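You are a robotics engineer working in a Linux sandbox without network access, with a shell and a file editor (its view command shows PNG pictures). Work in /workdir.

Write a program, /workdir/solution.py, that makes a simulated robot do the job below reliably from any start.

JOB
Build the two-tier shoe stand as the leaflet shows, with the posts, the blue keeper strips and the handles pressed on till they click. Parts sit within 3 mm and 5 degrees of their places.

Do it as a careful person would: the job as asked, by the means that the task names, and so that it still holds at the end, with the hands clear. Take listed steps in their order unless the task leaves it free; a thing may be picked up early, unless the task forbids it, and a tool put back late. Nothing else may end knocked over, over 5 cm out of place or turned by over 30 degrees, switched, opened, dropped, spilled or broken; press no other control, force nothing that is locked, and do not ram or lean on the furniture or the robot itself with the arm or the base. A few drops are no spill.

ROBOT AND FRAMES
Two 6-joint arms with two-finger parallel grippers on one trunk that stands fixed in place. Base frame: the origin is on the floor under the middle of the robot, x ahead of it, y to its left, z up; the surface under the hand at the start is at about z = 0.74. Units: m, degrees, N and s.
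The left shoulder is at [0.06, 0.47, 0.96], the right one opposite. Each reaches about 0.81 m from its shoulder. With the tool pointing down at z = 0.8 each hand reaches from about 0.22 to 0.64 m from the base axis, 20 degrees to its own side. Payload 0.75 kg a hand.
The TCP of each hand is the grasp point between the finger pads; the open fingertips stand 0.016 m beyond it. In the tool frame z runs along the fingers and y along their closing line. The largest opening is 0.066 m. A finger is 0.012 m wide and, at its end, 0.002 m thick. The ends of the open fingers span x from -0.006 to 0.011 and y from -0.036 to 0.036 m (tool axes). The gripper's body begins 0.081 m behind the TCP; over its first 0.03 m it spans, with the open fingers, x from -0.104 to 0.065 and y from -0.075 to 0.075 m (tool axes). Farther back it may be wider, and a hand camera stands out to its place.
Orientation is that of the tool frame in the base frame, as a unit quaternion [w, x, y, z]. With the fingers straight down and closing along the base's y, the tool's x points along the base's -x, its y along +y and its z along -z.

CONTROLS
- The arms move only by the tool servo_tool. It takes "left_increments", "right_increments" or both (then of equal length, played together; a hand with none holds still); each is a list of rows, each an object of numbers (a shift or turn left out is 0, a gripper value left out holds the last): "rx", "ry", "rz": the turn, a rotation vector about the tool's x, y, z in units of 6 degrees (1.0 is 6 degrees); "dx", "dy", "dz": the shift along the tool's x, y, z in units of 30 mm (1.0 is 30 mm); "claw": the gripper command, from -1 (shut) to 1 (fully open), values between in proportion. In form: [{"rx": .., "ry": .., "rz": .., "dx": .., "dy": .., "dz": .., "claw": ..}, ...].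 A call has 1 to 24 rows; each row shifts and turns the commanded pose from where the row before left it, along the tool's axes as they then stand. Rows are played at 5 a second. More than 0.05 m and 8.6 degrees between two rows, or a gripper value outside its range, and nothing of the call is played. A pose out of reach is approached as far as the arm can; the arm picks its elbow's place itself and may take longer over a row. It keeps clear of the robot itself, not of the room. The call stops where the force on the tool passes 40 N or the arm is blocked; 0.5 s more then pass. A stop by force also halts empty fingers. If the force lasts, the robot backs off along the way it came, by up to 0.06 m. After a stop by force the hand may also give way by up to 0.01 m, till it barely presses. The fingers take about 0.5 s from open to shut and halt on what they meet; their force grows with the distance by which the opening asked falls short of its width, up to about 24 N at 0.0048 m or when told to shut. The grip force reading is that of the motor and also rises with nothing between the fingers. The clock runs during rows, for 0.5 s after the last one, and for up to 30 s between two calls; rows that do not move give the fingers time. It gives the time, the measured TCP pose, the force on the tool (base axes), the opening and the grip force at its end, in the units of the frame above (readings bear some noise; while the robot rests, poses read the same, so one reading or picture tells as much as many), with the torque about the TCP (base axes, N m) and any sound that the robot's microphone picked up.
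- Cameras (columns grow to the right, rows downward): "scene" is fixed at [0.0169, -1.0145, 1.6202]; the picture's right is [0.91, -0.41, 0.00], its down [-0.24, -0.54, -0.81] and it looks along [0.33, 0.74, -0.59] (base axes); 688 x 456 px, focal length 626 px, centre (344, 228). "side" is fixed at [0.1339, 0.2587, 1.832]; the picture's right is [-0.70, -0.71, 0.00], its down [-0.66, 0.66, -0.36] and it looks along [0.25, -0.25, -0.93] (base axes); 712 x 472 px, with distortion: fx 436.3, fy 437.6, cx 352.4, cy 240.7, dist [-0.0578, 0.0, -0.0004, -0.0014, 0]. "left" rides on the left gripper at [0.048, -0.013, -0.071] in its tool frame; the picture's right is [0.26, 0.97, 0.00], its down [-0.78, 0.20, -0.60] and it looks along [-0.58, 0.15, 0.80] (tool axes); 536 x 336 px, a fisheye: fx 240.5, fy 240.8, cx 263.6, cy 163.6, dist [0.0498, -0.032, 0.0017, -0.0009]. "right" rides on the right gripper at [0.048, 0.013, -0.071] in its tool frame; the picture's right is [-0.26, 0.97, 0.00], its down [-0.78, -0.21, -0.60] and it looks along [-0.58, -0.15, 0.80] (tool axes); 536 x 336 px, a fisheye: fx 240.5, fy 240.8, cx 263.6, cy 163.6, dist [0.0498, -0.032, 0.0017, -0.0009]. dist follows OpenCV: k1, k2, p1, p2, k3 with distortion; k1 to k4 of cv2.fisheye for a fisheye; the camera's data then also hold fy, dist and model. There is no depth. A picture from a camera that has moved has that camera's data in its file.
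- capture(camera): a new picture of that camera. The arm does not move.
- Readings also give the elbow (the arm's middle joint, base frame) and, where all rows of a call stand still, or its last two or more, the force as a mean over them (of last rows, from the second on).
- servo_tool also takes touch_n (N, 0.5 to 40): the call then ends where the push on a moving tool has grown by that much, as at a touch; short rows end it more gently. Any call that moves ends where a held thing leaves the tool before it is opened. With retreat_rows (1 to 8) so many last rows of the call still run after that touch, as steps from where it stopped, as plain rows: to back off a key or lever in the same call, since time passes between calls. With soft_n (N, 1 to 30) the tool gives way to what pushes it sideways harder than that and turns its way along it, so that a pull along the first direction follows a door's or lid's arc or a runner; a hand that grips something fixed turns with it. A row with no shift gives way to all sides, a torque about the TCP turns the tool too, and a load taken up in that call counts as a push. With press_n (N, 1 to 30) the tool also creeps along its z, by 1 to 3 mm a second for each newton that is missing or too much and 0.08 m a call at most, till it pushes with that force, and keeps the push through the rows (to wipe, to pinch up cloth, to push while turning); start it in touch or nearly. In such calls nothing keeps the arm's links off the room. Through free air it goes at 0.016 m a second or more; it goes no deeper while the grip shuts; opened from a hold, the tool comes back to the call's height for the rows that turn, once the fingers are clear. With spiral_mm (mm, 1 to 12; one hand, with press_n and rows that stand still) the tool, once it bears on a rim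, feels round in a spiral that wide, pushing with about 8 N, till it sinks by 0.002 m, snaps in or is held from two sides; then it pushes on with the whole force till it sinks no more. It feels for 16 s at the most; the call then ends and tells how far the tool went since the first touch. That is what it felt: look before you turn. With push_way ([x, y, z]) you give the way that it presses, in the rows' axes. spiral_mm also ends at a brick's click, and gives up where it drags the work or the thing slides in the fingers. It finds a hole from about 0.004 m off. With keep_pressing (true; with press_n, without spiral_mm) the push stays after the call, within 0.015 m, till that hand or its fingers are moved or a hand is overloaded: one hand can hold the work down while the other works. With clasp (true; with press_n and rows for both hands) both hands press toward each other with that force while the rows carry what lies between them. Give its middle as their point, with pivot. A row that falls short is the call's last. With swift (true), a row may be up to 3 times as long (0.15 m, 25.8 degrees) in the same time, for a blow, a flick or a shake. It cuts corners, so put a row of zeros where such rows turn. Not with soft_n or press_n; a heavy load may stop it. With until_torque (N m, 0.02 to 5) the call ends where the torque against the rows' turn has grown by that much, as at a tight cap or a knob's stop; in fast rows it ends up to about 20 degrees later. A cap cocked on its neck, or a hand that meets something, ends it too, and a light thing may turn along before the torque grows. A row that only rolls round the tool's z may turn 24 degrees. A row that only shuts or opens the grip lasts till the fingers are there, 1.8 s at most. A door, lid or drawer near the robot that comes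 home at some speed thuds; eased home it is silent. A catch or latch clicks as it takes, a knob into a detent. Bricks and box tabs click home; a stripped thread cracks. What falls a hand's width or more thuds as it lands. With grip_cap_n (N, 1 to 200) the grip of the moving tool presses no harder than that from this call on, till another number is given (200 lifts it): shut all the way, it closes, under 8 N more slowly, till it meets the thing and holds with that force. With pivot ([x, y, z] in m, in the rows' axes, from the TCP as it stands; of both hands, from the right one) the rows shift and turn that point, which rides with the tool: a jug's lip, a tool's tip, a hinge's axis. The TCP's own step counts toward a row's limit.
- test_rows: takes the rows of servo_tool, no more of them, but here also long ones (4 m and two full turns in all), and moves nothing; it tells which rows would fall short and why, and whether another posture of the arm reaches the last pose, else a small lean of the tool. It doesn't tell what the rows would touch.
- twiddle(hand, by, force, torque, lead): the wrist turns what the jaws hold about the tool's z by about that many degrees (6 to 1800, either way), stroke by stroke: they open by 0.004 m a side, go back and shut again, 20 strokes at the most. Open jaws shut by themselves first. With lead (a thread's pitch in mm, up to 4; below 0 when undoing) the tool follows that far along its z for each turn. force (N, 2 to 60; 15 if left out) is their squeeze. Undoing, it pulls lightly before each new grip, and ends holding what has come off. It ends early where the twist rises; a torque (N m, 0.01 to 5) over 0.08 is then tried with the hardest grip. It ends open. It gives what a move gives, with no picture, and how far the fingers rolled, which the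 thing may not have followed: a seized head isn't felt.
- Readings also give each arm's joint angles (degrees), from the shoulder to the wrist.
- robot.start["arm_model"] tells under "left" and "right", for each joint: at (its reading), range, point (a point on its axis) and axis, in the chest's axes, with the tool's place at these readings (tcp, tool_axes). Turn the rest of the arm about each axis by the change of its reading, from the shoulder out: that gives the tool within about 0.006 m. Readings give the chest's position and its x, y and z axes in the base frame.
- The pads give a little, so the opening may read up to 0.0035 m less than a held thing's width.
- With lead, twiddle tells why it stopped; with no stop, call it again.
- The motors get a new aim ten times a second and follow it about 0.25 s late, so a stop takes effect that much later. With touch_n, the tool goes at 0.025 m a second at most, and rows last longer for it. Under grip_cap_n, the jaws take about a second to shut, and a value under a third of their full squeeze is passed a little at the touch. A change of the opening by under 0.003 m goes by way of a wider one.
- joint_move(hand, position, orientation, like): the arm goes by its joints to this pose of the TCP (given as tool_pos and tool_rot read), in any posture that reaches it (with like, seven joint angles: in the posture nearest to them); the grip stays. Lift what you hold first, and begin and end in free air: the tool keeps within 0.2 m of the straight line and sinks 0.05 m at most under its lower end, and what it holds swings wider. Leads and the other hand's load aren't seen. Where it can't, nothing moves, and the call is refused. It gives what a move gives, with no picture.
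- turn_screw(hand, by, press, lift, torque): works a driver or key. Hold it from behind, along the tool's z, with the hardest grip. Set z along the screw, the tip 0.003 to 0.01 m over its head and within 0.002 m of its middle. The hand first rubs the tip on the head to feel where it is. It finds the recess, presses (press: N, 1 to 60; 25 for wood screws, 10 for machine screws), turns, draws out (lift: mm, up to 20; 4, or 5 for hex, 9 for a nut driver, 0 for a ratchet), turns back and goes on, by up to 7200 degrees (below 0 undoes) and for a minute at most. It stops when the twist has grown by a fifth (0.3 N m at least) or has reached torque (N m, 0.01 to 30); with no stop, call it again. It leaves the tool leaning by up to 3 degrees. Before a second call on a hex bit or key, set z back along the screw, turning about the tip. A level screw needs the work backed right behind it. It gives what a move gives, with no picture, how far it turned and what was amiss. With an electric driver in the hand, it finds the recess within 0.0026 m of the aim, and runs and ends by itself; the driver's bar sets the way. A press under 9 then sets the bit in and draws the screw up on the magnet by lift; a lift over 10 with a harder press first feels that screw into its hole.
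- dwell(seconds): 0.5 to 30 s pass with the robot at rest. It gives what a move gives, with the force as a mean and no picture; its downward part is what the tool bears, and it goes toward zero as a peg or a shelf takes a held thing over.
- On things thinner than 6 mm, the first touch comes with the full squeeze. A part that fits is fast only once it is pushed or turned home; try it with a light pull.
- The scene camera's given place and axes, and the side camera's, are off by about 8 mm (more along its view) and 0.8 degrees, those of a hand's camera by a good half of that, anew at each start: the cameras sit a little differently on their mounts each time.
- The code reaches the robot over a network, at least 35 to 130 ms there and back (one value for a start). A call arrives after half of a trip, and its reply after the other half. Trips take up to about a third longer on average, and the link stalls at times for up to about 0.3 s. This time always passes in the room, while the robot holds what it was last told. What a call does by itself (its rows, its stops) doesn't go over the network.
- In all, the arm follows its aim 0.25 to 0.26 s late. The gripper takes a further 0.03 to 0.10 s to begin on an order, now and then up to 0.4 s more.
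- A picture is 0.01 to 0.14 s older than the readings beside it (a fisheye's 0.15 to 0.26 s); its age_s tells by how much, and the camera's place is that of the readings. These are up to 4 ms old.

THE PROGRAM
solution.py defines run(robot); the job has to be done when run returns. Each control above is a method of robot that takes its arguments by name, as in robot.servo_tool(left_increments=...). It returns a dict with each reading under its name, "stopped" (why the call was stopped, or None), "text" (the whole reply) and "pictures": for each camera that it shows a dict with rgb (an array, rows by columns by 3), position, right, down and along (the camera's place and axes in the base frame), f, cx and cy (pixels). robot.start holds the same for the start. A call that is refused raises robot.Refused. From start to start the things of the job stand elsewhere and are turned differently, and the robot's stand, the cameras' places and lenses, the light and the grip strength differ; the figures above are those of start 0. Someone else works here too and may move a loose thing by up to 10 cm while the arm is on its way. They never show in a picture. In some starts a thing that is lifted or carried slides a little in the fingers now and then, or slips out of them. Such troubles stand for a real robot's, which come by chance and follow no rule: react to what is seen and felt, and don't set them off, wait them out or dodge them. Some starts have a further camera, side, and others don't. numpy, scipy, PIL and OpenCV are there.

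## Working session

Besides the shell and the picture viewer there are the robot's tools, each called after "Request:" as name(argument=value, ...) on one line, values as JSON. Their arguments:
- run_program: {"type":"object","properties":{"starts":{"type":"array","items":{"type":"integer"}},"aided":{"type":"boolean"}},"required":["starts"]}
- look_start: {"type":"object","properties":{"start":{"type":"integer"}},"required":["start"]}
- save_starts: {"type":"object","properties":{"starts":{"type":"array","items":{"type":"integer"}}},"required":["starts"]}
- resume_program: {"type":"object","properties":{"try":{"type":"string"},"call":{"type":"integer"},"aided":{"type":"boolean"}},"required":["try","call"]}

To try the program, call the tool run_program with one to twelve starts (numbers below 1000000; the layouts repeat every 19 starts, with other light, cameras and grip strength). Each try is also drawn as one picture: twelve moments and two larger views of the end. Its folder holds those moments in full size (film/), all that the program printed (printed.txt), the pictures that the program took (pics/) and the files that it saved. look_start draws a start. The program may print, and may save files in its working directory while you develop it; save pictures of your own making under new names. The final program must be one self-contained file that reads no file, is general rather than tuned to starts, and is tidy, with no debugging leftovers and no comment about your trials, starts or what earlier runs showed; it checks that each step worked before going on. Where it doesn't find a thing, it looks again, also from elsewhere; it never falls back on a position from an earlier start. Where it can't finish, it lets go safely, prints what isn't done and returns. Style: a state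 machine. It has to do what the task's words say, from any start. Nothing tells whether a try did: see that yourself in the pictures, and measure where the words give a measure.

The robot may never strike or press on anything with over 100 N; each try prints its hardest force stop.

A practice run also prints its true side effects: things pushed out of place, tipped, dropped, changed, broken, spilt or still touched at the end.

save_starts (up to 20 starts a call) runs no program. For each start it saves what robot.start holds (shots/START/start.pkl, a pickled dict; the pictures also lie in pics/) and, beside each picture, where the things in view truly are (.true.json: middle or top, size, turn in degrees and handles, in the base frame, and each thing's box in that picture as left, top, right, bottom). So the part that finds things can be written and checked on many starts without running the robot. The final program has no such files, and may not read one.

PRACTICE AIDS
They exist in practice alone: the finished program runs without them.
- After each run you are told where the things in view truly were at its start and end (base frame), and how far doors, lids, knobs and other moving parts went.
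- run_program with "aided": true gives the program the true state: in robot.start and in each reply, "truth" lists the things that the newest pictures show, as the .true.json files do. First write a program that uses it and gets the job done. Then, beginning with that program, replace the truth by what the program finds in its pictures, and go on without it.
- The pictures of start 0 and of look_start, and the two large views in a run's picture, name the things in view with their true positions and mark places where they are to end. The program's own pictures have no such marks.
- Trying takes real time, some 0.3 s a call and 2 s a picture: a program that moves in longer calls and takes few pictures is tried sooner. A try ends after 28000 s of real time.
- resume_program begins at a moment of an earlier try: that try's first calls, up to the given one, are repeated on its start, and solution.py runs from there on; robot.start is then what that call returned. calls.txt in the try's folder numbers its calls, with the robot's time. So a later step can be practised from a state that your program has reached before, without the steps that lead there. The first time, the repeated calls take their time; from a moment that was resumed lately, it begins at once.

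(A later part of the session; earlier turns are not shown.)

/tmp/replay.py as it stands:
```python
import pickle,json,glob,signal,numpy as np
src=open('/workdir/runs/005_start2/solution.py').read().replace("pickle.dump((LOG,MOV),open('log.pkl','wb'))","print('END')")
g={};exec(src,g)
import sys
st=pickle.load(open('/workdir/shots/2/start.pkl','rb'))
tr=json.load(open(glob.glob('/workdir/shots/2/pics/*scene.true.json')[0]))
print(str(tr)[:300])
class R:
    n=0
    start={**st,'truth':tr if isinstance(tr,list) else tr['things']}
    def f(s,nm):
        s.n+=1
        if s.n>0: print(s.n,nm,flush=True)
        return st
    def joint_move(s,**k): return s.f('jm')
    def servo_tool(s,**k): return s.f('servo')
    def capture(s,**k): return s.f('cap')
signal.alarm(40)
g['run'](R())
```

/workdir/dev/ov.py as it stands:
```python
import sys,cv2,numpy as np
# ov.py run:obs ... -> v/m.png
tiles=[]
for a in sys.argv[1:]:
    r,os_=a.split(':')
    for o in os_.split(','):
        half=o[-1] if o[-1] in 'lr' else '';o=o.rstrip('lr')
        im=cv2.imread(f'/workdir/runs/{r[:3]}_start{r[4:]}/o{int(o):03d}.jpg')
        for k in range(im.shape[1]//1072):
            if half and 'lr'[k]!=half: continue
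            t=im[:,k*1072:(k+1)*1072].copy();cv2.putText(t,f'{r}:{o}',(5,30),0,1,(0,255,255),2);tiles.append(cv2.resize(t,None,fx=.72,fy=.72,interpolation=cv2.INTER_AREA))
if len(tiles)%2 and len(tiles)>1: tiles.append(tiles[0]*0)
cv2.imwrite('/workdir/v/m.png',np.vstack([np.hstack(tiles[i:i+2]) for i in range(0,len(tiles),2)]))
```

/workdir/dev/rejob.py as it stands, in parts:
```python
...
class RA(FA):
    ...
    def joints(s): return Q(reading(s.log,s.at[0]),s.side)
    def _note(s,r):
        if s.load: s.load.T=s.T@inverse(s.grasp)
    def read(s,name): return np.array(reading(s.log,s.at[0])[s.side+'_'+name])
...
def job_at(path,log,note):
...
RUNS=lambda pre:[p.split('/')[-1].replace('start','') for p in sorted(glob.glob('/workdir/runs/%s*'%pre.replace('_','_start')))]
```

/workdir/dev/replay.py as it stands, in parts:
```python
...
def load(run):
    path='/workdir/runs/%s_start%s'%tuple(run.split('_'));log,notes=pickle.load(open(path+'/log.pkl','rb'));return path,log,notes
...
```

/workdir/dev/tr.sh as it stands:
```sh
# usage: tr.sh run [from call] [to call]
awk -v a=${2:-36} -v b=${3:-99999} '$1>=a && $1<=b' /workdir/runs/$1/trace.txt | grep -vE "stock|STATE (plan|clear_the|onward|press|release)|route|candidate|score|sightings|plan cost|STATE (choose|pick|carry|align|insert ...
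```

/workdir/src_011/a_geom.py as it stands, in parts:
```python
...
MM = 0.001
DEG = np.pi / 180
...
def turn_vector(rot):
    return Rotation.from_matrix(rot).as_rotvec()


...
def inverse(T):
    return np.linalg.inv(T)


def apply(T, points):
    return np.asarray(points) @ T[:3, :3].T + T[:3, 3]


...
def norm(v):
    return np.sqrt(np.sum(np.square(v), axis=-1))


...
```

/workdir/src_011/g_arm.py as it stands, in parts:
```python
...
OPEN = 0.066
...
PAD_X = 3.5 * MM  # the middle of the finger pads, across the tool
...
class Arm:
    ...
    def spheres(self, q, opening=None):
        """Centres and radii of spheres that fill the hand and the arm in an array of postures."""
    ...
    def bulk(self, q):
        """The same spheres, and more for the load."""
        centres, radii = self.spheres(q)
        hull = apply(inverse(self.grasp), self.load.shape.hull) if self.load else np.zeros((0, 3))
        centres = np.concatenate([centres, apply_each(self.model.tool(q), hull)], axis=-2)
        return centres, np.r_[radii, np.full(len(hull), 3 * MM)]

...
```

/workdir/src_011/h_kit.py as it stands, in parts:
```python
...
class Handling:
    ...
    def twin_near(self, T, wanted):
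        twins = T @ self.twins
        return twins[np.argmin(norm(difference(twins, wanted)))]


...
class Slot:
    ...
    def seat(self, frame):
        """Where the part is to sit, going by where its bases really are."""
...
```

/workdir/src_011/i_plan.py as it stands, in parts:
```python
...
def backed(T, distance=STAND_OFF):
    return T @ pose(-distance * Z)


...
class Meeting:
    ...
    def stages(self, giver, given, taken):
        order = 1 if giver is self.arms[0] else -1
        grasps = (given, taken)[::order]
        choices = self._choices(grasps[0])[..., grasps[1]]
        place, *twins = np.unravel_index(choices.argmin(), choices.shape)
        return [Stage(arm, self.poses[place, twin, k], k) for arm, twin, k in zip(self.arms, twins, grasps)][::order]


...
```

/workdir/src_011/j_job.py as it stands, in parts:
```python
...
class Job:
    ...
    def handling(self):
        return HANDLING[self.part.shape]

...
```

```bash
cd /workdir; V=1 sh dev/tr.sh 011_start75 60 76 260; V=1 sh dev/tr.sh 011_start75 125 140 260;  V=1 sh dev/tr.sh 011_start75 188 200 260; V=1 sh dev/tr.sh 011_start58 110 124 260
```

```text
 61 127 STATE watch
 65 134 obs 2 rod 56:0.85,118:0.98 frame 60:0.90,407:0.97 | rod -1.0 -0.3 1.2 0.1 0.0 0.2 | frame -0.2 0.3 0.0 -0.0 0.0 0.1 | view 0.3 -0.1 -0.4 -0.0 -0.2 0.0 | view -0.3 -0.0 -0.5 0.1 -0.1 0.0
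 65 134 pegs [[-1.9, -0.3, 32.5], [-2.0, -0.3, 34.2]]
 68 136 obs 3 rod 53:0.75,122:0.95 frame 38:0.72,400:0.97 | rod 0.4 0.3 -0.9 0.2 -0.0 -0.1 | frame 0.1 0.0 0.0 -0.0 0.0 0.0 | view 0.3 0.1 0.4 -0.0 -0.0 -0.0 | view -0.3 -0.1 -0.4 0.1 -0.1 0.1
 68 136 pegs [[0.4, -0.4, 18.3], [0.2, -0.4, 18.0]]
 69 140 lowered [1.1 -0.2 2.8] [-8.7 6.4 2.7]
 70 141 pressed 2 [0.2 0.8 -0.6] [1.4 -1.4 4.7]
 75 146 obs 4 rod 78:0.59,166:0.93 frame 241:0.92,418:0.94 | rod 0.1 5.2 0.7 -0.1 -0.0 -0.0 | frame 0.3 -0.7 0.0 -0.0 0.0 -0.1 | view 0.5 0.5 -0.8 -0.1 -0.1 0.1 | view -0.6 -0.3 -0.6 0.1 -0.1 0.1
 75 146 pegs [[0.0, 5.2, 1.0], [0.2, 5.2, 0.4]]
 75 146 STATE recover
 75 146 STATE look_again
 125 248 STATE watch
 129 252 obs 10 rod 53:0.74,135:0.98 frame 115:0.84,506:0.97 | rod -1.3 -0.7 2.0 0.0 0.0 0.2 | frame 0.1 -0.2 0.0 -0.0 0.0 0.0 | view 0.5 0.2 -0.9 0.0 -0.1 0.0 | view -0.5 -0.2 -1.1 0.2 -0.1 0.1
 129 252 pegs [[-2.5, -1.4, 35.2], [-3.0, -1.4, 35.0]]
 132 255 obs 11 rod 51:0.70,149:0.93 frame 80:0.60,489:0.95 | rod 0.3 0.3 -0.8 0.1 -0.0 -0.0 | frame 0.3 0.1 0.0 -0.0 0.0 -0.0 | view 0.3 0.2 -0.7 -0.0 -0.1 0.0 | view -0.4 -0.3 -0.8 0.2 -0.1 0.0
 132 255 pegs [[0.4, 0.4, 16.9], [0.6, 0.4, 17.1]]
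 133 257 lowered [1.1 -1.3 3.] [-10.6 10.8 5.8]
 134 259 pressed 3 [0.2 -0.1 -0.5] [-4.1 5.9 5.5]
 139 263 obs 12 rod 78:0.57,176:0.89 frame 210:0.83,523:0.94 | rod 0.1 3.3 0.8 -0.1 -0.0 -0.0 | frame 0.5 -0.9 0.0 -0.0 0.0 -0.2 | view 0.6 0.4 -0.9 -0.0 -0.0 0.1 | view -0.7 -0.1 -1.0 0.2 -0.1 0.1
 139 263 pegs [[0.2, 3.3, 0.6], [-0.0, 3.3, 1.0]]
 139 263 STATE recover
 139 263 STATE look_again
 190 361 obs 18 rod 58:0.88,137:0.91 frame 121:0.70,389:0.93 | rod -0.4 -1.4 1.0 -0.0 0.0 0.1 | frame 0.0 -0.3 0.0 -0.0 0.0 0.0 | view 0.4 0.1 -0.9 -0.0 -0.1 0.1 | view -0.4 -0.0 -1.2 0.2 -0.0 -0.0
 190 361 pegs [[-2.1, -2.2, 33.5], [-1.6, -2.2, 34.2]]
 193 364 obs 19 rod 62:1.00,136:0.91 frame 111:0.67,376:0.94 | rod 0.0 0.0 -0.2 -0.0 -0.0 -0.1 | frame 0.2 -0.1 0.0 -0.0 0.0 -0.0 | view 0.4 0.1 -0.4 -0.1 -0.1 0.1 | view -0.5 -0.1 -1.1 0.2 -0.0 -0.0
 193 364 pegs [[-1.0, 0.1, 17.5], [-0.3, 0.1, 17.5]]
 194 366 lowered [-0.2 0.8 0.4] [-6.7 5.9 4.1]
 199 371 obs 20 rod 119:0.85,165:0.93 frame 176:0.72,433:0.90 | rod -0.6 3.2 1.1 0.0 0.0 -0.0 | frame -0.1 0.1 0.0 -0.0 0.0 0.1 | view 0.4 -0.0 -0.6 -0.0 -0.1 0.0 | view -0.4 0.0 -1.0 0.2 0.0 0.0
 199 371 pegs [[-0.6, 3.2, 1.1], [-0.5, 3.2, 1.1]]
 199 371 STATE recover
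 199 371 STATE look_again
 110 216 STATE watch
 114 220 obs 11 rod 98:0.96,127:0.91 frame 115:0.75,443:0.91 | rod -0.3 -1.4 1.1 0.1 0.0 0.2 | frame 0.3 0.1 0.0 -0.0 0.0 0.0 | view -0.2 0.1 -0.3 0.1 0.0 0.0 | view 0.1 -0.2 -1.0 0.2 -0.1 -0.0
 114 220 pegs [[-0.4, -3.7, 36.3], [0.9, -3.6, 37.1]]
 117 223 obs 12 rod 98:0.97,127:0.89 frame 119:0.84,429:0.91 | rod 0.0 -0.1 0.0 -0.0 0.0 -0.1 | frame -0.0 -0.0 0.0 -0.0 0.0 -0.0 | view -0.1 0.2 -0.2 -0.0 -0.1 0.1 | view 0.1 -0.2 -1.0 0.2 -0.1 -0.1
 117 223 pegs [[-1.1, -0.2, 15.3], [0.2, -0.1, 16.1]]
 118 226 lowered [0. -0.1 1.4] [2.3 -1.7 2.3]
 123 231 obs 13 rod 121:0.86,161:0.93 frame 189:0.74,489:0.92 | rod -0.6 3.1 1.0 -0.1 -0.0 0.1 | frame 0.1 0.1 0.0 -0.0 0.0 0.0 | view -0.2 0.3 -0.4 0.0 0.0 0.1 | view 0.1 -0.3 -0.6 0.1 -0.1 -0.1
 123 231 pegs [[-0.8, 3.1, 0.9], [-0.4, 3.2, 1.2]]
 123 231 STATE recover
 123 231 STATE look_again
```

```bash
cd /workdir; V=1 sh dev/tr.sh 011_start78 168 345 200
```

```text
 169 316 obs 20 strip 128:0.99,108:0.90 frame 362:0.82,336:0.77 | strip -0.1 0.0 -0.3 0.0 0.0 0.1 | frame -0.2 -0.1 0.0 -0.0 0.0 -0.1 | view -0.2 -0.1 -1.7 0.2 0.0 -0.0 | view 0.2 0.1 0.1 0.1 -0.1 -0.
 169 316 pegs [[-0.1, 0.0, -0.3], [-0.1, 0.1, -0.3]]
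 169 316 SLOT lower left keeper strip
 169 316 stages l(0,12 l0^) l(0,12 l0^)
 173 327 obs 21 strip 117:1.00 | strip -0.1 -0.3 0.1 -0.1 -0.0 -0.0 | view 0.0 0.0 -0.1 0.0 -0.0 -0.0
 175 331 reached [-2.2 -0.3 -1.5]
 176 332 width 0.0228 [-2.2 -0.4 -1.6]
 179 339 STATE watch
 183 344 obs 22 strip 102:0.96,89:0.99 frame 84:0.64,378:0.81 | strip -0.3 0.5 0.9 0.2 -0.3 0.0 | frame 0.0 -0.0 0.0 -0.0 0.0 0.0 | view -0.7 -0.0 -0.3 0.0 -0.0 0.0 | view 0.7 0.0 0.2 0.1 -0.1 -0.1
 183 344 pegs [[-1.0, 0.5, 32.5], [-1.0, 0.6, 32.6]]
 186 346 obs 23 strip 99:0.93,97:0.92 frame 71:0.55,298:0.74 | strip -0.1 -0.1 0.2 0.1 0.1 0.0 | frame 0.0 0.1 0.0 -0.0 0.0 0.0 | view -0.7 0.1 -0.8 0.1 0.0 0.0 | view 0.7 -0.1 -0.1 0.1 -0.1 -0.1
 186 346 pegs [[-1.0, -0.0, 12.6], [-1.0, 0.4, 12.2]]
 187 348 lowered [0.3 0. 0.5] [0. -0.8 5.4]
 188 349 pressed 5 [0.3 0.1 -0.3] [6.6 -4.4 14.3]
 189 350 pressed 10 [0.2 0.1 -0.3] [4.6 -4.4 15.6]
 190 351 pressed 16 [0.2 0.1 -0.2] [-1.1 0. 17.9]
 190 351 STATE withdraw
 193 353 obs 24 strip 101:0.96,80:0.88 frame 78:0.61,313:0.78 | strip -0.2 -0.0 -0.0 0.2 0.1 0.0 | frame -0.2 0.1 0.0 -0.0 0.0 -0.0 | view -0.6 0.1 -0.6 0.0 -0.0 0.1 | view 0.7 -0.2 -0.0 0.1 -0.1 -0.1
 193 353 pegs [[0.1, 0.5, 21.2], [0.1, 0.3, 21.3]]
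 194 356 lowered [-0.9 0.2 1.] [1.9 -0.7 3.4]
 195 357 pressed 5 [-0.9 0.3 0.1] [-5. 4.9 7.5]
 196 358 pressed 10 [-0.8 0.3 -0.] [4.8 -1.3 15.1]
 197 359 pressed 16 [-0.8 0.3 -0.] [-0.4 0.8 18.]
 197 359 STATE withdraw
 200 361 obs 25 strip 101:0.97,77:0.88 frame 77:0.83,300:0.77 | strip 0.1 0.0 0.0 0.3 0.1 0.0 | frame -0.5 0.1 0.0 -0.0 0.0 0.2 | view -0.6 -0.1 -0.7 0.0 0.0 0.0 | view 0.7 0.1 -0.2 0.1 -0.1 -0.1
 200 361 pegs [[1.6, -0.9, 21.3], [1.6, -1.3, 21.3]]
 201 364 lowered [-0.1 -0.2 0.1] [2.7 -0.3 4.]
 202 365 pressed 5 [-0.1 -0.2 0.] [7.2 -3.7 14.3]
 203 366 pressed 10 [-0. -0.1 0.1] [7.4 -4.4 17.7]
 204 367 pressed 16 [-0.1 -0.1 0.1] [4.5 -1.6 19.8]
 204 367 STATE withdraw
 205 369 STATE watch
 209 373 obs 26 strip 101:0.97,111:0.98 frame 85:0.64,348:0.86 | strip 0.1 -0.0 -0.1 -0.3 -0.0 -0.0 | frame 0.0 -0.4 0.0 -0.0 0.0 0.0 | view -0.3 0.4 -0.5 0.0 -0.0 0.0 | view 0.2 -0.2 -0.3 0.1 -0.1 -0
 209 373 pegs [[1.5, -0.6, 23.2], [1.5, -0.5, 23.7]]
 212 375 obs 27 strip 102:0.97,94:0.85 frame 75:0.92,280:0.83 | strip -0.0 0.0 0.1 0.6 0.1 0.0 | frame -0.3 0.4 0.0 -0.0 0.0 -0.0 | view 0.0 0.2 -0.5 -0.0 -0.0 0.1 | view 0.0 -0.3 -0.5 0.2 -0.1 -0.1
 212 375 pegs [[2.8, -1.9, 14.7], [2.8, -1.7, 15.4]]
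 213 377 lowered [0.5 0.6 1.2] [2. -1.2 4.1]
 214 379 pressed 5 [0.6 0.5 0.1] [3.2 -1.8 12.8]
 215 380 pressed 10 [0.7 0.6 0.2] [0.3 0. 14.4]
 216 381 pressed 16 [0.7 0.7 0.2] [3.5 -2.9 21.6]
 216 381 STATE withdraw
 219 383 obs 28 strip 101:0.97,109:0.97 frame 82:0.66,347:0.87 | strip 0.0 -0.1 -0.0 -0.6 -0.1 -0.0 | frame -0.3 -0.1 0.0 -0.0 0.0 0.1 | view -0.3 0.3 -0.8 0.1 0.0 0.0 | view 0.4 -0.3 -0.3 0.1 -0.1 -0
 219 383 pegs [[1.0, 0.1, 21.5], [1.0, -0.6, 21.7]]
 220 385 lowered [-0.2 0. 6.] [0.1 1.2 10.9]
 221 387 pressed 3 [-0.3 1. -0.1] [6.4 -2.8 9.9]
 222 388 pressed 5 [-0.3 1. 0.] [-5.4 3.5 7.8]
 223 389 pressed 10 [-0.3 1.1 -0.] [2.1 -0.5 14.6]
 224 390 pressed 16 [-0.2 1.1 0.] [-6. 4.6 17.1]
 224 390 STATE withdraw
 227 392 obs 29 strip 101:0.96,109:0.96 frame 79:0.62,338:0.88 | strip -0.0 -0.0 0.0 -0.1 0.3 -0.1 | frame -0.5 0.1 0.0 -0.0 0.0 0.2 | view -0.2 0.2 -0.6 0.1 0.0 0.0 | view 0.3 -0.2 -0.3 0.1 -0.1 -0.1
 227 392 pegs [[2.2, 0.2, 21.4], [2.2, -0.4, 21.4]]
 228 394 lowered [2. -1.4 7.1] [-2.6 2.4 13.8]
 229 396 pressed 3 [2.6 -1.8 7.1] [-5.2 3.5 18.3]
 229 396 STATE withdraw
 230 397 STATE recover
 230 397 STATE look_again
 245 420 known 21
 245 420 SLOT lower left keeper strip
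 245 420 stages l(0,12 l0^) l(0,12 l0^)
 248 438 STATE watch
 252 442 obs 30 strip 95:0.91,68:0.83 frame 132:0.51,440:0.87 | strip 0.8 0.1 0.5 0.2 -0.6 -0.1 | frame 0.8 0.3 0.0 -0.0 0.0 -0.1 | view -0.5 0.1 -1.0 0.2 -0.0 0.1 | view 0.3 -0.1 0.2 0.1 -0.2 -0.1
 252 442 pegs [[-2.3, -0.5, 29.6], [-2.3, -0.2, 29.0]]
 255 444 obs 31 strip 95:0.88,69:0.90 frame 107:0.49,400:0.86 | strip 0.2 -0.0 0.0 -0.1 0.2 -0.0 | frame 0.1 -0.2 0.0 -0.0 0.0 -0.0 | view -0.4 0.2 -1.4 0.2 -0.0 0.1 | view 0.4 -0.1 0.3 0.1 -0.1 -0.1
 255 444 pegs [[1.4, 0.5, 13.5], [1.4, 0.7, 13.4]]
 256 447 lowered [0.1 -0.1 0.4] [2. -0.4 3.4]
 257 448 heard snap
 257 448 pressed 5 [0.1 -0. -0.4] [8.1 -4.4 12.]
 258 449 heard pop
 262 452 obs 32 strip 107:0.92,111:0.90 frame 234:0.65,436:0.90 | strip 0.1 -0.2 -0.2 -0.4 -0.1 -0.1 | frame 0.0 0.0 0.0 0.0 0.0 0.1 | view -0.7 0.2 -1.3 0.0 -0.1 0.0 | view 0.7 -0.2 0.0 0.1 -0.1 -0.1
 262 452 pegs [[0.1, -0.2, -0.1], [0.1, -0.1, -0.3]]
 262 452 STATE recover
 262 452 STATE look_again
 277 478 known 21
 277 478 SLOT lower left keeper strip
 277 478 stages l(-1,12 l15v) l(-1,12 l15v)
 280 490 obs 33 strip 119:1.00 | strip 0.2 -0.0 -0.0 0.0 0.0 -0.2 | view -0.0 0.0 0.0 -0.0 -0.0 0.0
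 282 494 reached [0.5 -0.1 0.2]
 283 495 heard snap
 283 495 width 0.0228 [0.8 -0.1 0.5]
 286 499 STATE watch
 290 505 obs 34 strip 92:0.93,92:0.79 frame 15:0.10,212:0.44 | strip -0.8 0.6 0.3 3.4 -0.3 0.5 | frame 1.8 2.7 -0.0 0.0 0.0 -1.5 | view -0.6 -0.2 -0.5 -0.0 0.0 0.0 | view 0.2 -0.5 0.9 -0.1 0.0 0.1
 290 505 STATE recover
 290 505 STATE look_again
 305 530 known 21
 305 530 SLOT lower left keeper strip
 305 530 stages l(-1,12 l15v) l(-1,12 l15v)
 307 540 STATE watch
 311 545 obs 35 strip 94:0.95,113:0.93 frame 50:0.29,163:0.34 | strip -0.1 0.2 -0.0 1.2 -0.9 0.5 | frame 4.3 0.1 0.0 0.0 -0.0 -1.5 | view -0.7 -0.5 -0.0 -0.2 -0.0 0.1 | view -0.3 0.4 -0.3 0.1 0.2 -0.0
 311 545 STATE recover
 311 545 STATE look_again
 328 584 known 21
 328 584 SLOT lower left keeper strip
 328 584 stages l(-1,12 l15v) l(-1,12 l15v)
 329 593 heard pop
 330 594 STATE watch
 334 598 obs 36 strip 96:0.95,99:0.97 frame 142:0.95,198:0.80 | strip 0.9 -0.1 -1.1 1.3 1.3 -0.6 | frame -5.9 4.6 0.0 -0.0 -0.0 0.6 | view 0.7 -0.8 -0.7 0.1 -0.0 -0.1 | view 0.8 -0.4 -0.0 -0.0 -0.2 0.
 334 598 pegs [[10.6, -6.0, 29.0], [10.7, -4.5, 30.7]]
 337 600 obs 37 strip 96:0.95,99:0.97 frame 115:0.82,220:0.89 | strip -0.1 0.2 0.1 1.2 -0.1 -0.0 | frame -1.0 1.6 0.0 -0.0 -0.0 -0.0 | view -0.0 -0.5 -0.2 0.2 0.0 -0.1 | view 0.3 0.1 -0.1 0.0 -0.1 0.1
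 337 600 pegs [[1.2, -0.6, 15.9], [1.2, -0.7, 15.7]]
 338 603 heard snap
 338 603 lowered [0.3 -0.2 1.] [-1.8 -1.3 6.1]
 343 607 obs 38 strip 109:0.96,123:0.95 frame 184:0.94,222:0.94 | strip 0.0 0.1 -0.3 0.4 0.1 -0.0 | frame -0.2 0.0 0.0 -0.0 -0.0 -0.0 | view -0.3 -0.0 -0.5 0.1 0.0 -0.1 | view 0.3 0.0 -0.1 0.1 -0.1 0.
 343 607 pegs [[0.0, 0.1, -0.4], [0.0, 0.1, -0.3]]
 343 607 SLOT far left post
 343 607 stages l(1,118 l30v) l(1,118 l30v)
```

```bash
cd /workdir; export OMP_NUM_THREADS=1 OPENBLAS_NUM_THREADS=1; cat > /tmp/sn.py <<'E'
exec(open('/workdir/dev/rejob.py').read())
rows=[]
for run in RUNS('010')+RUNS('011'):
    path,log,notes=load(run)
    for k,n in enumerate(notes):
        if n[1]=='press' and 'strip' in n[2]['slot']:
            j=job_at(path,log,n);arm=j.held.arm;end=notes[k+1][0]
            sn=[i for i in range(n[0]-2,end) if 'snap' in log[i][2].get('text','').split('heard')[-1] and 'heard' in log[i][2].get('text','')]
            i=sn[0] if sn else end-1;arm.at[0]=i;arm._note({})
            S=j.slot.seat(j.frame);P=j.handling.twin_near(j.part.T,S);D=inverse(S)@P;out=np.sign(j.slot.place[1,3])
            G=inverse(S)@arm.T;tip=apply(G,(PAD_X,0,.016))
            rows.append((len(sn)>0,'%s %-11s %3d n%2d'%(run,n[2]['slot'][:11],i,i-n[0]),np.round(D[:3,3]/MM*(1,out,1),1),np.round(turn_vector(D[:3,:3])/DEG*(out,1,1),1),'tip',np.round(tip/MM,1),'toolroll %.1f'%(np.degrees(np.arcsin(G[2,1]))*np.sign(G[1,1])*out),'lean %.0f'%np.degrees(np.arcsin(G[0,2]))))
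for r in sorted(rows,key=lambda r:r[0]): print(*r)
E
python3 /tmp/sn.py | sed 's/  */ /g'; python3 dev/ov.py 011_78:25,32
```

```text
False 010_61 lower right 171 n 5 [ 0.6 -0.2 -0. ] [ 0.2 -0.4 0. ] tip [2.2 0.3 3.2] toolroll -0.2 lean 30
False 011_78 lower left 190 n 2 [ 0.3 0.1 -0.3] [-0.3 -0.2 -0.2] tip [-0. -0.3 0. ] toolroll -0.4 lean 0
False 011_78 lower left 197 n 2 [-0.7 0.4 -0.1] [-0.2 -0.2 0. ] tip [-0.8 -0. 0.2] toolroll -0.5 lean 0
False 011_78 lower left 204 n 2 [-0. -0. 0.] [-0.2 -0.3 0. ] tip [-0.3 -0.5 0.3] toolroll -0.7 lean 0
False 011_78 lower left 216 n 2 [0.8 0.7 0.1] [-0.2 -0.3 0.2] tip [0.5 0.2 0.5] toolroll -1.0 lean 1
False 011_78 lower left 224 n 2 [-0.1 1.1 -0.1] [ 0.1 -0.3 0.1] tip [-0.4 0.6 0.3] toolroll -0.2 lean 0
True 010_57 lower right 238 n 0 [-0.5 0.1 -0.3] [ 0. -0.1 0. ] tip [ 1.4 -0.2 2.5] toolroll 0.3 lean 15
True 010_57 lower left 265 n 0 [-0.6 0.1 -0.5] [-0. -0. -0.1] tip [-1.2 0.1 1.7] toolroll -0.4 lean -0
True 010_58 lower right 172 n-1 [0.3 0.1 0.2] [-0.1 0.1 0.1] tip [ 1.2 -0.2 2.6] toolroll -0.0 lean 15
True 010_58 lower left 197 n 0 [ 0.1 -0. -0.9] [-0.1 -0.1 0.2] tip [0.3 0.2 2.5] toolroll -0.0 lean 0
True 010_61 lower right 212 n 1 [ 0. -0.5 0. ] [-0.1 -0.3 -0. ] tip [1.8 0.6 3.3] toolroll -0.1 lean 30
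True 010_61 lower left 235 n 0 [ 0.5 0.4 -0. ] [0. 0.1 0. ] tip [1.4 0.2 4.9] toolroll 0.2 lean 0
True 010_61 upper right 769 n 0 [ 0.6 -0.4 -1. ] [-0.2 -0.3 0. ] tip [2.7 0.4 6.4] toolroll 0.3 lean 45
True 010_61 upper left 796 n 0 [ 0.2 0.5 -0.2] [ 0.1 -0.1 -0.2] tip [-1. 0.3 8.3] toolroll -0.0 lean 0
True 010_69 lower right 161 n-1 [-1. 0.1 0.7] [ 0.2 -0.1 -0.1] tip [ 0.2 -0.3 4.2] toolroll 0.7 lean 15
True 010_69 lower left 184 n-1 [-0.5 0.7 0.1] [-0.1 0.2 -0.1] tip [0.4 0.9 0.5] toolroll -0.0 lean 0
True 010_69 upper right 473 n-1 [ 0.4 -0.1 0.1] [-0.1 -0.3 -0.2] tip [ 2. -0.2 1.9] toolroll 1.6 lean 15
True 010_69 upper left 498 n-1 [ 0.6 -0.6 0.3] [ 0.3 -0.1 -0.2] tip [ 2.3 -0.4 2.8] toolroll 0.3 lean 15
True 010_73 lower right 210 n-1 [-0.4 0.5 0.1] [-0. 0.2 0. ] tip [ 1.5 -0.6 4.3] toolroll -0.4 lean -0
True 010_73 lower left 233 n 0 [-0. -0.2 -0.3] [ 0. -0.2 -0.2] tip [ 1.8 -0.1 1.1] toolroll -0.1 lean 15
True 010_73 upper right 767 n 0 [ 0.3 0.4 -0.6] [-0. -0.1 -0.1] tip [ 2.6 -0.5 3.3] toolroll 0.3 lean 15
True 010_73 upper left 795 n-1 [ 0.3 0. -1.1] [ 0.4 0.3 -0.3] tip [3.6 0. 1.1] toolroll -0.2 lean 18
True 010_74 lower right 171 n 0 [-0.1 0.3 -0.1] [ 0.2 -0.1 0.2] tip [ 1.1 -0.4 2.3] toolroll -0.1 lean 15
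True 010_74 lower left 194 n 0 [ 0.1 0.4 -0.7] [0.1 0.1 0.1] tip [ 0.4 -0.1 3.8] toolroll -0.6 lean 0
True 011_57 lower right 165 n 0 [-0.2 0.2 0. ] [-0. -0.2 0.1] tip [ 1.9 -0.1 2.5] toolroll 0.0 lean 15
True 011_57 lower left 193 n 0 [-0.6 0.4 -0.5] [-0.1 -0.1 -0.2] tip [0.2 0.6 2.5] toolroll -1.3 lean 1
True 011_57 upper right 482 n-1 [0.1 0.7 0.2] [-0. -0.2 -0.1] tip [ 1.3 -0.5 1.7] toolroll -1.0 lean 15
True 011_57 upper left 508 n 0 [ 0.2 0.1 -0.2] [ 0.1 -0.2 0.1] tip [-1.3 0.1 1. ] toolroll -0.4 lean 0
True 011_58 lower right 215 n 0 [ 0.6 0. -0.1] [ 0.1 -0.3 0.1] tip [2.7 0. 3.1] toolroll 0.1 lean 16
True 011_58 lower left 241 n 0 [ 0.4 0.4 -0.6] [-0.2 -0.2 0.3] tip [0.8 0.6 1.8] toolroll -0.7 lean 0
True 011_58 upper right 538 n 0 [ 0.5 0.5 -0.9] [-0.2 -0.2 0. ] tip [ 2.4 -0.6 1.7] toolroll 0.5 lean 15
True 011_58 upper left 563 n-1 [ 0.7 0. -0.4] [-0.1 0.2 0.1] tip [-0.1 0.1 1. ] toolroll -1.1 lean -0
True 011_62 lower right 159 n-1 [0.3 0.2 0.9] [-0.2 -0.3 -0.1] tip [ 0.7 -0.2 1.8] toolroll -1.7 lean 0
True 011_62 lower left 183 n 0 [ 0.7 0.8 -1. ] [ 0. -0.1 -0.1] tip [-0.4 0.1 3.9] toolroll -2.1 lean 0
True 011_62 upper right 506 n 0 [ 0.7 0.3 -0.6] [-0. -0.3 0.1] tip [ 3.6 -0.5 3.3] toolroll 0.8 lean 16
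True 011_62 upper left 530 n-1 [-0.1 0.2 -0.6] [ 0.2 0. -0.2] tip [0.6 0.4 1.3] toolroll -1.4 lean -0
True 011_74 lower right 191 n 0 [-0.7 0.6 -0.1] [ 0.1 -0.2 0.3] tip [ 0.4 -0.7 2.6] toolroll -0.1 lean 16
True 011_74 lower left 216 n 1 [ 0.1 0.5 -1.1] [0.1 0. 0.1] tip [-0.6 0. -0.6] toolroll -0.8 lean -0
True 011_74 upper right 541 n-1 [ 0.8 0.9 -0.5] [ 0.1 -0.1 -0.1] tip [ 1.9 -0.8 0.9] toolroll -0.9 lean 15
True 011_74 upper left 566 n-1 [-0.4 0.2 -0.5] [-0.2 0.1 -0.2] tip [-1.6 0.4 1.5] toolroll 1.1 lean 0
True 011_75 lower right 312 n 0 [0.3 0.1 0.3] [-0.1 -0.3 -0.1] tip [ 1.6 -0.3 1.7] toolroll 0.7 lean 15
True 011_75 lower left 337 n 0 [-0.4 -0. -0.5] [-0.1 -0.3 -0.1] tip [-1.4 0.3 1.6] toolroll -0.1 lean 1
True 011_75 upper right 689 n-1 [-0. 0.1 -0.3] [ 0.2 -0.1 0.1] tip [ 2.3 -0.2 1.5] toolroll 0.7 lean 15
True 011_75 upper left 713 n-1 [ 1.1 -0. -0.8] [-0.2 -0. 0.1] tip [0.4 0.2 2.5] toolroll -0.3 lean 0
True 011_78 lower right 164 n 0 [-0.1 0.7 -0.2] [-0.2 -0. -0. ] tip [-0.6 -0.5 3.1] toolroll -1.9 lean 0
True 011_78 lower left 257 n 0 [ 0.1 0. -0.5] [-0. -0.2 0. ] tip [-0.5 0.3 -0.6] toolroll 0.1 lean -1
True 011_78 lower left 338 n-1 [ 0.3 -0.2 0.9] [-0.1 0.1 -0. ] tip [ 2.4 -0.7 5.3] toolroll -7.2 lean 15
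True 011_78 upper right 691 n-1 [0.7 0.5 0.3] [-0. -0.1 0. ] tip [ 1.9 -0.5 2.2] toolroll 0.1 lean 15
True 011_78 upper left 715 n 0 [ 0.7 1. -1.1] [-0. 0.1 0. ] tip [ 2.9 0.5 -0.5] toolroll -1.0 lean -0
True 011_79 lower right 188 n-1 [0.1 1.1 0.1] [ 0.1 0.1 -0. ] tip [ 1.6 -0.7 3.6] toolroll -0.7 lean 14
True 011_79 lower left 211 n 0 [ 0.1 0.5 -1.1] [-0.1 -0.1 0.1] tip [0.1 1.4 0.3] toolroll 1.1 lean -1
True 011_79 upper right 522 n 0 [ 0.2 0.2 -0.7] [ 0.1 -0.3 -0. ] tip [ 2.1 -0.2 1.6] toolroll 0.5 lean 15
True 011_79 upper left 546 n-1 [ 0.4 -0.2 -0.2] [-0.1 -0.1 0.1] tip [1.4 0.2 1.7] toolroll 0.4 lean 16
True 011_80 lower right 170 n 2 [-0.4 -0.7 -0.1] [-0.1 -0.3 0.1] tip [2.1 1.1 3.5] toolroll -0.3 lean 30
True 011_80 lower left 193 n 0 [ 0.5 1.1 -0.4] [-0. -0.1 0.1] tip [0.2 0.6 2.6] toolroll -1.2 lean -0
True 011_80 upper right 515 n 0 [ 0.7 0.8 -0.3] [ 0.1 -0.6 -0.2] tip [ 3.9 -0.4 3.9] toolroll -1.2 lean 46
True 011_80 upper left 543 n-1 [-0. 0.7 -1.3] [ 0. -0.2 -0.1] tip [-1.2 0.2 1.1] toolroll -1.7 lean 4
True 011_82 lower right 186 n 0 [-0.3 0.1 -0.7] [ 0.5 -0.1 0.3] tip [-54.7 -0.3 4. ] toolroll 0.1 lean 30
True 011_82 lower left 210 n 0 [ 0. 0.5 -0.1] [ 0.2 -0.3 0.1] tip [-0.5 0.3 2.4] toolroll -0.3 lean 1
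True 011_83 lower right 164 n-1 [-0.2 -0.1 -0. ] [0.2 0.1 0.3] tip [2.6 1. 4.6] toolroll -0.3 lean 30
True 011_83 lower left 187 n 0 [ 0.2 0.6 -0.3] [-0.1 -0.1 0.2] tip [-0.1 0.3 1.2] toolroll -0.8 lean 0
True 011_83 upper right 500 n-1 [0. 0.1 0. ] [ 0.1 -0.1 -0.1] tip [ 2.4 -0.5 3.7] toolroll 0.4 lean 30
True 011_83 upper left 525 n-1 [ 0.5 0.2 -0.6] [ 0.1 -0.1 -0.1] tip [-0.1 -0. 1.5] toolroll -1.0 lean 0
```

View /workdir/v/m.png

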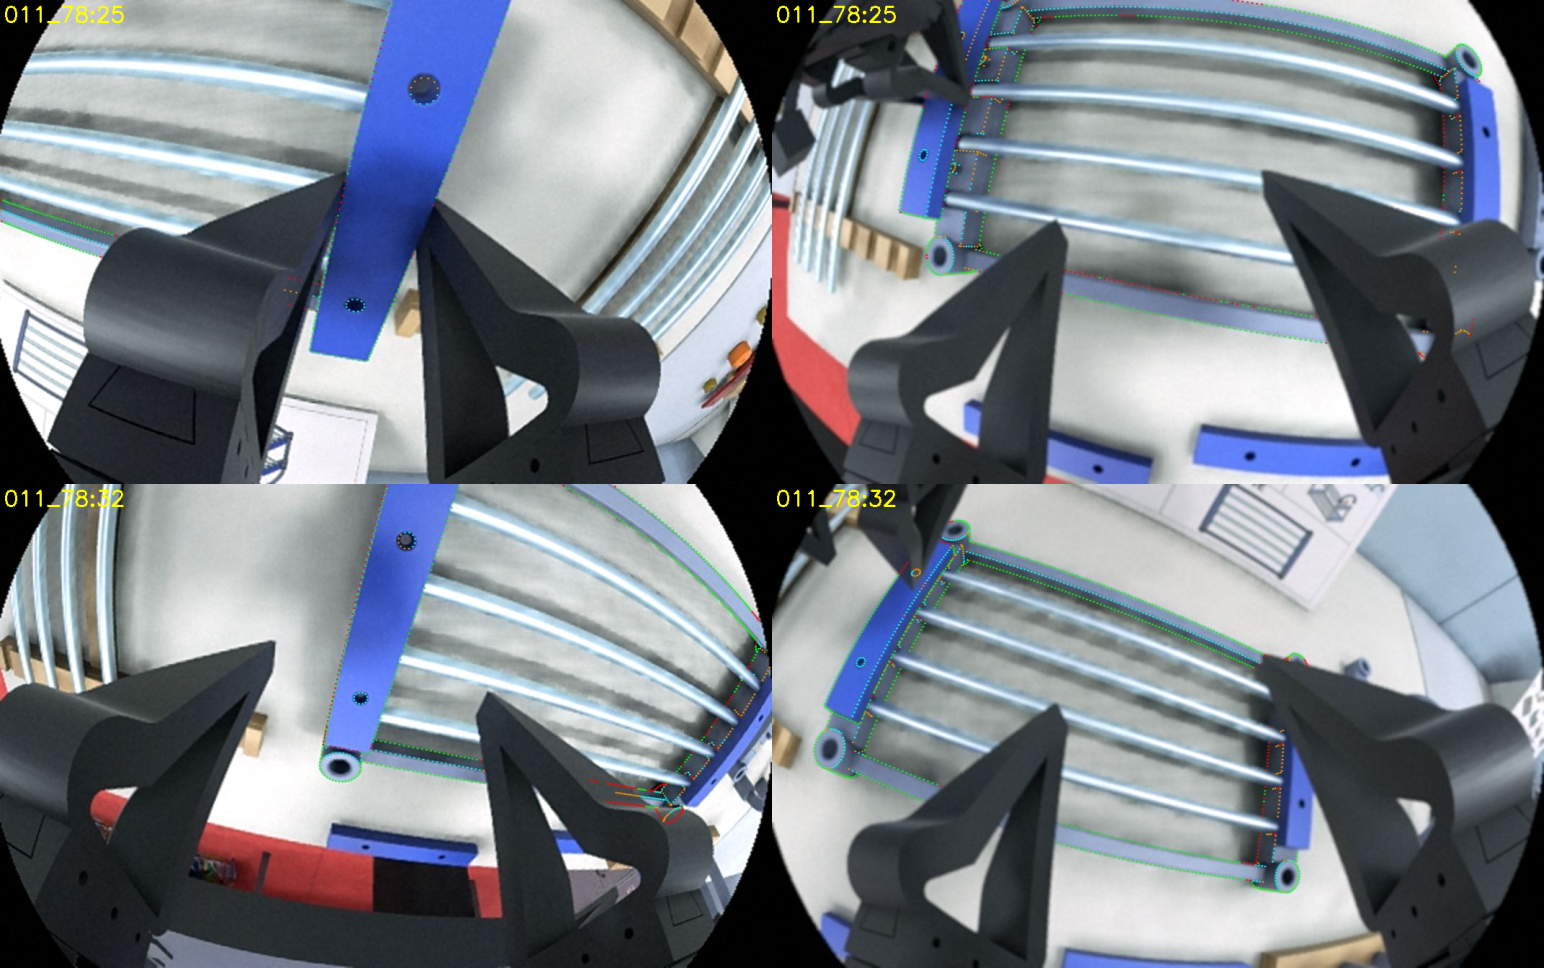

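```bash
cd /workdir; awk '$1>=448 && $1<=545' runs/011_start78/trace.txt | grep -v "stock\|STATE \(choose\|clear\|plan\|look\)\|SLOT\|known" | sed 's/ | .*//' | cut -c1-150; echo; sh dev/tr.sh 011_start75 236 285 150; sh dev/tr.sh 011_start75 445 520 150
```

```text
 452  800 obs 54 post 50:1.00,42:0.82 frame 170:0.79,257:0.91 post 0:0.00,5:1.00 post 10:1.00,65:1.00 post 0:0.00,6:1.00
 452  800 pegs [[0.2, 0.6, 0.5]]
 452  800 plan cost 9.9
 452  800 stages r(-71,14 l45v) r(-71,14 l45v) l(0,14 l0^) l(0,14 l0v)
 452  800 STATE pick
 452  800 route 34 49 2
 456  813 obs 55 bar 156:0.91
 458  817 reached [0.4 0.7 0.8]
 459  818 width 0.0232 [0.5 0.5 0.7]
 460  820 STATE onward
 460  820 STATE hand_over
 460  820 route 29 1 1
 462  827 route 44 143 3
 465  835 STATE recover
 465  835 route 32 1 1
 468  840 route 50 1 1
 471  845 route 32 1 1
 474  851 route 13 1 1
 477  855 route 20 5 2
 480  860 plan cost 8.23
 480  860 stages r(-71,14 l45v) r(-71,14 l45v) l(0,14 l0^) l(0,14 l0^)
 480  860 STATE onward
 480  860 STATE hand_over
 480  860 route 41 1 1
 482  871 STATE recover
 482  871 route 30 1 1
 485  875 route 25 1 1
 488  879 route 27 1 1
 491  885 route 34 8 2
 494  891 route 38 1 1
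 497  896 plan cost 9.62
 497  896 stages r(-71,14 l45v) r(-71,14 l45v) l(0,14 l0^) l(0,14 l0^)
 497  896 STATE onward
 497  896 STATE hand_over
 497  896 route 39 1 1
 499  906 STATE recover
 499  906 route 46 1 1
 502  912 route 37 1 1
 506  922 route 22 1 1
 509  925 route 12 1 1
 512  932 route 27 5 2
 516  941 plan cost 9.8
 516  941 stages r(-71,14 l45v) r(-71,14 l45v) l(36,14 l0^) l(36,14 l0^)
 516  941 STATE onward
 516  941 STATE hand_over
 516  941 route 46 1 1
 518  954 route 26 1 1
 522  960 obs 56 bar 127:0.98,63:0.90
 524  964 reached [-0.8 -0.4 -0.1]
 525  965 width 0.0232 [-0.6 -0.4  0.6]
 528  969 route 32 12 2
 530  975 STATE onward
 530  975 STATE carry
 530  975 route 6 7 2
 532  979 STATE watch
 532  979 route 20 1 1
 535  993 STATE align
 537  993 obs 57 bar 99:0.97,47:0.66 frame 214:0.82,319:0.80 post 15:0.76,59:1.00 post 63:1.00,6:0.37 post 0:0.00,116:0.98 post 0:0.00,0:0.00
 537  993 pegs [[-0.1, 1.3, 73.7], [-0.0, 1.9, 74.7]]
 538  996 STATE insert
 540  996 obs 58 bar 104:0.94,40:0.49 frame 238:0.91,319:0.79 post 9:1.00,59:1.00 post 59:1.00,6:0.37 post 0:0.00,104:1.00 post 0:0.00,0:0.00
 540  996 pegs [[0.4, 1.5, 50.3], [0.4, 1.4, 51.6]]
 541  999 lowered [-0.7  0.8 40.8] [13.4 -7.4  5.1]
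 542 1000 pressed 3 [-0.9  1.7 29.5] [-0.4  1.6  1. ]
 542 1000 STATE press
 543 1002 STATE release

 238 443 obs 24 rod 120:0.80,138:0.97 frame 224:0.77,497:0.94
 238 443 pegs [[-0.2, 1.4, 1.0], [0.0, 1.4, 1.1]]
 238 443 SLOT lower rod 4
 238 443 stages l(-0,1 l15^) l(-0,1 l21^)
 241 453 obs 25 rod 144:0.88
 243 457 reached [-0.2 -0.9 0.1]
 244 458 width 0.0089 [-0.3 -0.8 -0.]
 246 463 STATE recover
 249 468 STATE look_again
 265 498 known 21
 265 498 SLOT lower rod 4
 265 498 stages l(-0,1 l12^) l(-0,1 l21^)
 268 527 obs 26 rod 156:0.96
 270 531 reached [-0.5 0.5 1.]
 271 532 width 0.0089 [-1.8 0.8 0.8]
 277 549 STATE watch
 282 560 obs 27 rod 51:0.86,134:0.72 frame 115:0.53,390:0.86
 282 560 pegs [[-1.3, -2.9, 34.1], [-0.6, -2.8, 30.9]]
 285 562 obs 28 rod 58:0.98,158:0.88 frame 104:0.49,356:0.90
 285 562 pegs [[-0.2, -0.2, 17.0], [0.9, -0.2, 18.0]]
 445 856 obs 51 post 86:0.90,26:0.81 frame 414:0.92,118:0.64 post 17:1.00,0:0.00 post 100:1.00,0:0.00 post 7:1.00,13:1.00
 445 856 pegs [[-3.0, 0.1, 40.4]]
 448 858 obs 52 post 83:0.91,23:0.78 frame 420:0.93,124:0.64 post 18:1.00,0:0.00 post 100:1.00,0:0.00 post 7:1.00,7:1.00
 448 858 pegs [[-0.3, 0.4, 24.1]]
 449 861 lowered [0.3 0.1 6.8] [0.9 2. 4.3]
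 451 863 heard snap
 451 863 pressed 5 [0.6 -0.2 1.] [0.9 2.8 10.5]
 456 868 obs 53 post 98:0.89,41:0.80 frame 415:0.93,224:0.80 post 18:1.00,0:0.00 post 98:1.00,0:0.00 post 6:1.00,41:0.89
 456 868 pegs [[-0.0, -0.9, 0.2]]
 456 868 SLOT left side bar
 456 868 stages r(71,14 l45v) r(71,14 l45v) l(-0,14 l30^) l(-0,14 l30^)
 460 884 obs 54 bar 131:0.80
 462 888 reached [-0.1 1.1 -1.]
 463 890 width 0.0232 [0.1 1. -0.9]
 464 892 STATE hand_over
 467 901 STATE recover
 470 906 STATE look_again
 486 940 known 19
 502 1000 known 21
 502 1000 SLOT left side bar
 502 1000 stages r(71,14 l45v) r(71,14 l45v) l(-0,14 l30^) l(-0,14 l30^)
 506 1030 obs 55 bar 159:0.90
 508 1034 reached [-1. -0.3 -0.9]
 509 1035 width 0.0232 [-1. -0.1 -0.8]
 510 1037 STATE hand_over
 519 1059 obs 56 bar 159:0.88,57:0.77
```

```bash
cd /workdir; export OMP_NUM_THREADS=1 OPENBLAS_NUM_THREADS=1; cat > /tmp/ho.py <<'E'
exec(open('/workdir/dev/rejob.py').read())
for run in RUNS('011'):
    path,log,notes=load(run)
    for n in notes:
        if n[1]=='hand_over':
            j=job_at(path,log,n);g,t=j.stages[:2];h=j.handling
            for a in j.arms: a.model.foot=a.model.calibrated_foot
            qg=g.arm.model.joints(g.T);F=g.arm.bulk(qg);o=[]
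            for T,op,FF in ((backed(t.T),OPEN,F),(backed(t.T,.025),h.opening,g.arm.spheres(qg)),(t.T,h.opening,g.arm.spheres(qg)),(t.T,.02,g.arm.spheres(g.arm.model.joints(backed(g.T)),OPEN))):
                c,r=t.arm.spheres(t.arm.model.joints(T),op);D=norm(c[:,None]-FF[0])-r[:,None]-FF[1];o.append((round(D.min()/MM),*map(int,np.unravel_index(D.argmin(),D.shape))))
            print(run,n[0],j.part.shape.name,o)
E
python3 /tmp/ho.py
```

```text
011_57 312 side bar [(35, 0, 84), (71, 1, 13), (56, 13, 1), (98, 21, 1)]
011_57 522 handle [(41, 13, 111), (64, 20, 28), (44, 34, 28), (42, 34, 28)]
011_58 361 side bar [(29, 0, 78), (59, 28, 34), (50, 29, 35), (96, 3, 0)]
011_58 576 handle [(38, 13, 137), (53, 6, 29), (43, 8, 29), (41, 35, 29)]
011_62 307 side bar [(36, 0, 84), (64, 29, 35), (56, 1, 0), (99, 9, 0)]
011_62 544 handle [(38, 1, 135), (53, 6, 29), (43, 8, 29), (41, 35, 29)]
011_74 358 side bar [(34, 0, 84), (64, 28, 34), (56, 13, 12), (99, 21, 12)]
011_74 579 handle [(37, 13, 105), (53, 18, 28), (43, 8, 29), (41, 34, 28)]
011_75 465 side bar [(35, 0, 84), (64, 29, 35), (56, 13, 12), (99, 9, 0)]
011_75 511 side bar [(35, 0, 84), (64, 29, 35), (56, 13, 12), (99, 9, 0)]
011_75 726 handle [(37, 1, 135), (53, 6, 29), (43, 20, 28), (41, 35, 29)]
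011_78 461 side bar [(-4, 28, 34), (5, 28, 34), (19, 42, 35), (32, 41, 35)]
011_78 481 side bar [(-4, 28, 34), (5, 28, 34), (19, 42, 35), (32, 41, 35)]
011_78 498 side bar [(-4, 28, 34), (5, 28, 34), (19, 42, 35), (32, 41, 35)]
011_78 517 side bar [(32, 29, 35), (38, 28, 34), (48, 28, 34), (83, 29, 4)]
011_78 729 handle [(43, 1, 113), (64, 8, 29), (44, 34, 28), (42, 34, 28)]
011_79 225 post [(39, 0, 101), (44, 8, 12), (37, 35, 18), (65, 35, 12)]
011_79 348 side bar [(36, 0, 84), (71, 1, 13), (56, 1, 13), (98, 21, 1)]
011_79 559 handle [(37, 1, 135), (53, 6, 29), (43, 20, 28), (41, 35, 29)]
011_80 329 side bar [(37, 0, 84), (48, 29, 28), (33, 29, 28), (70, 28, 29)]
011_80 559 handle [(41, 1, 129), (64, 8, 29), (44, 35, 29), (42, 34, 28)]
011_82 161 keeper strip [(44, 1, 96), (66, 34, 28), (44, 35, 29), (44, 35, 29)]
011_82 344 side bar [(37, 0, 84), (48, 28, 29), (33, 28, 29), (70, 28, 29)]
011_83 308 side bar [(28, 13, 62), (38, 8, 29), (21, 34, 28), (-2, 34, 28)]
011_83 538 handle [(37, 1, 135), (53, 6, 29), (43, 8, 29), (41, 34, 28)]
```

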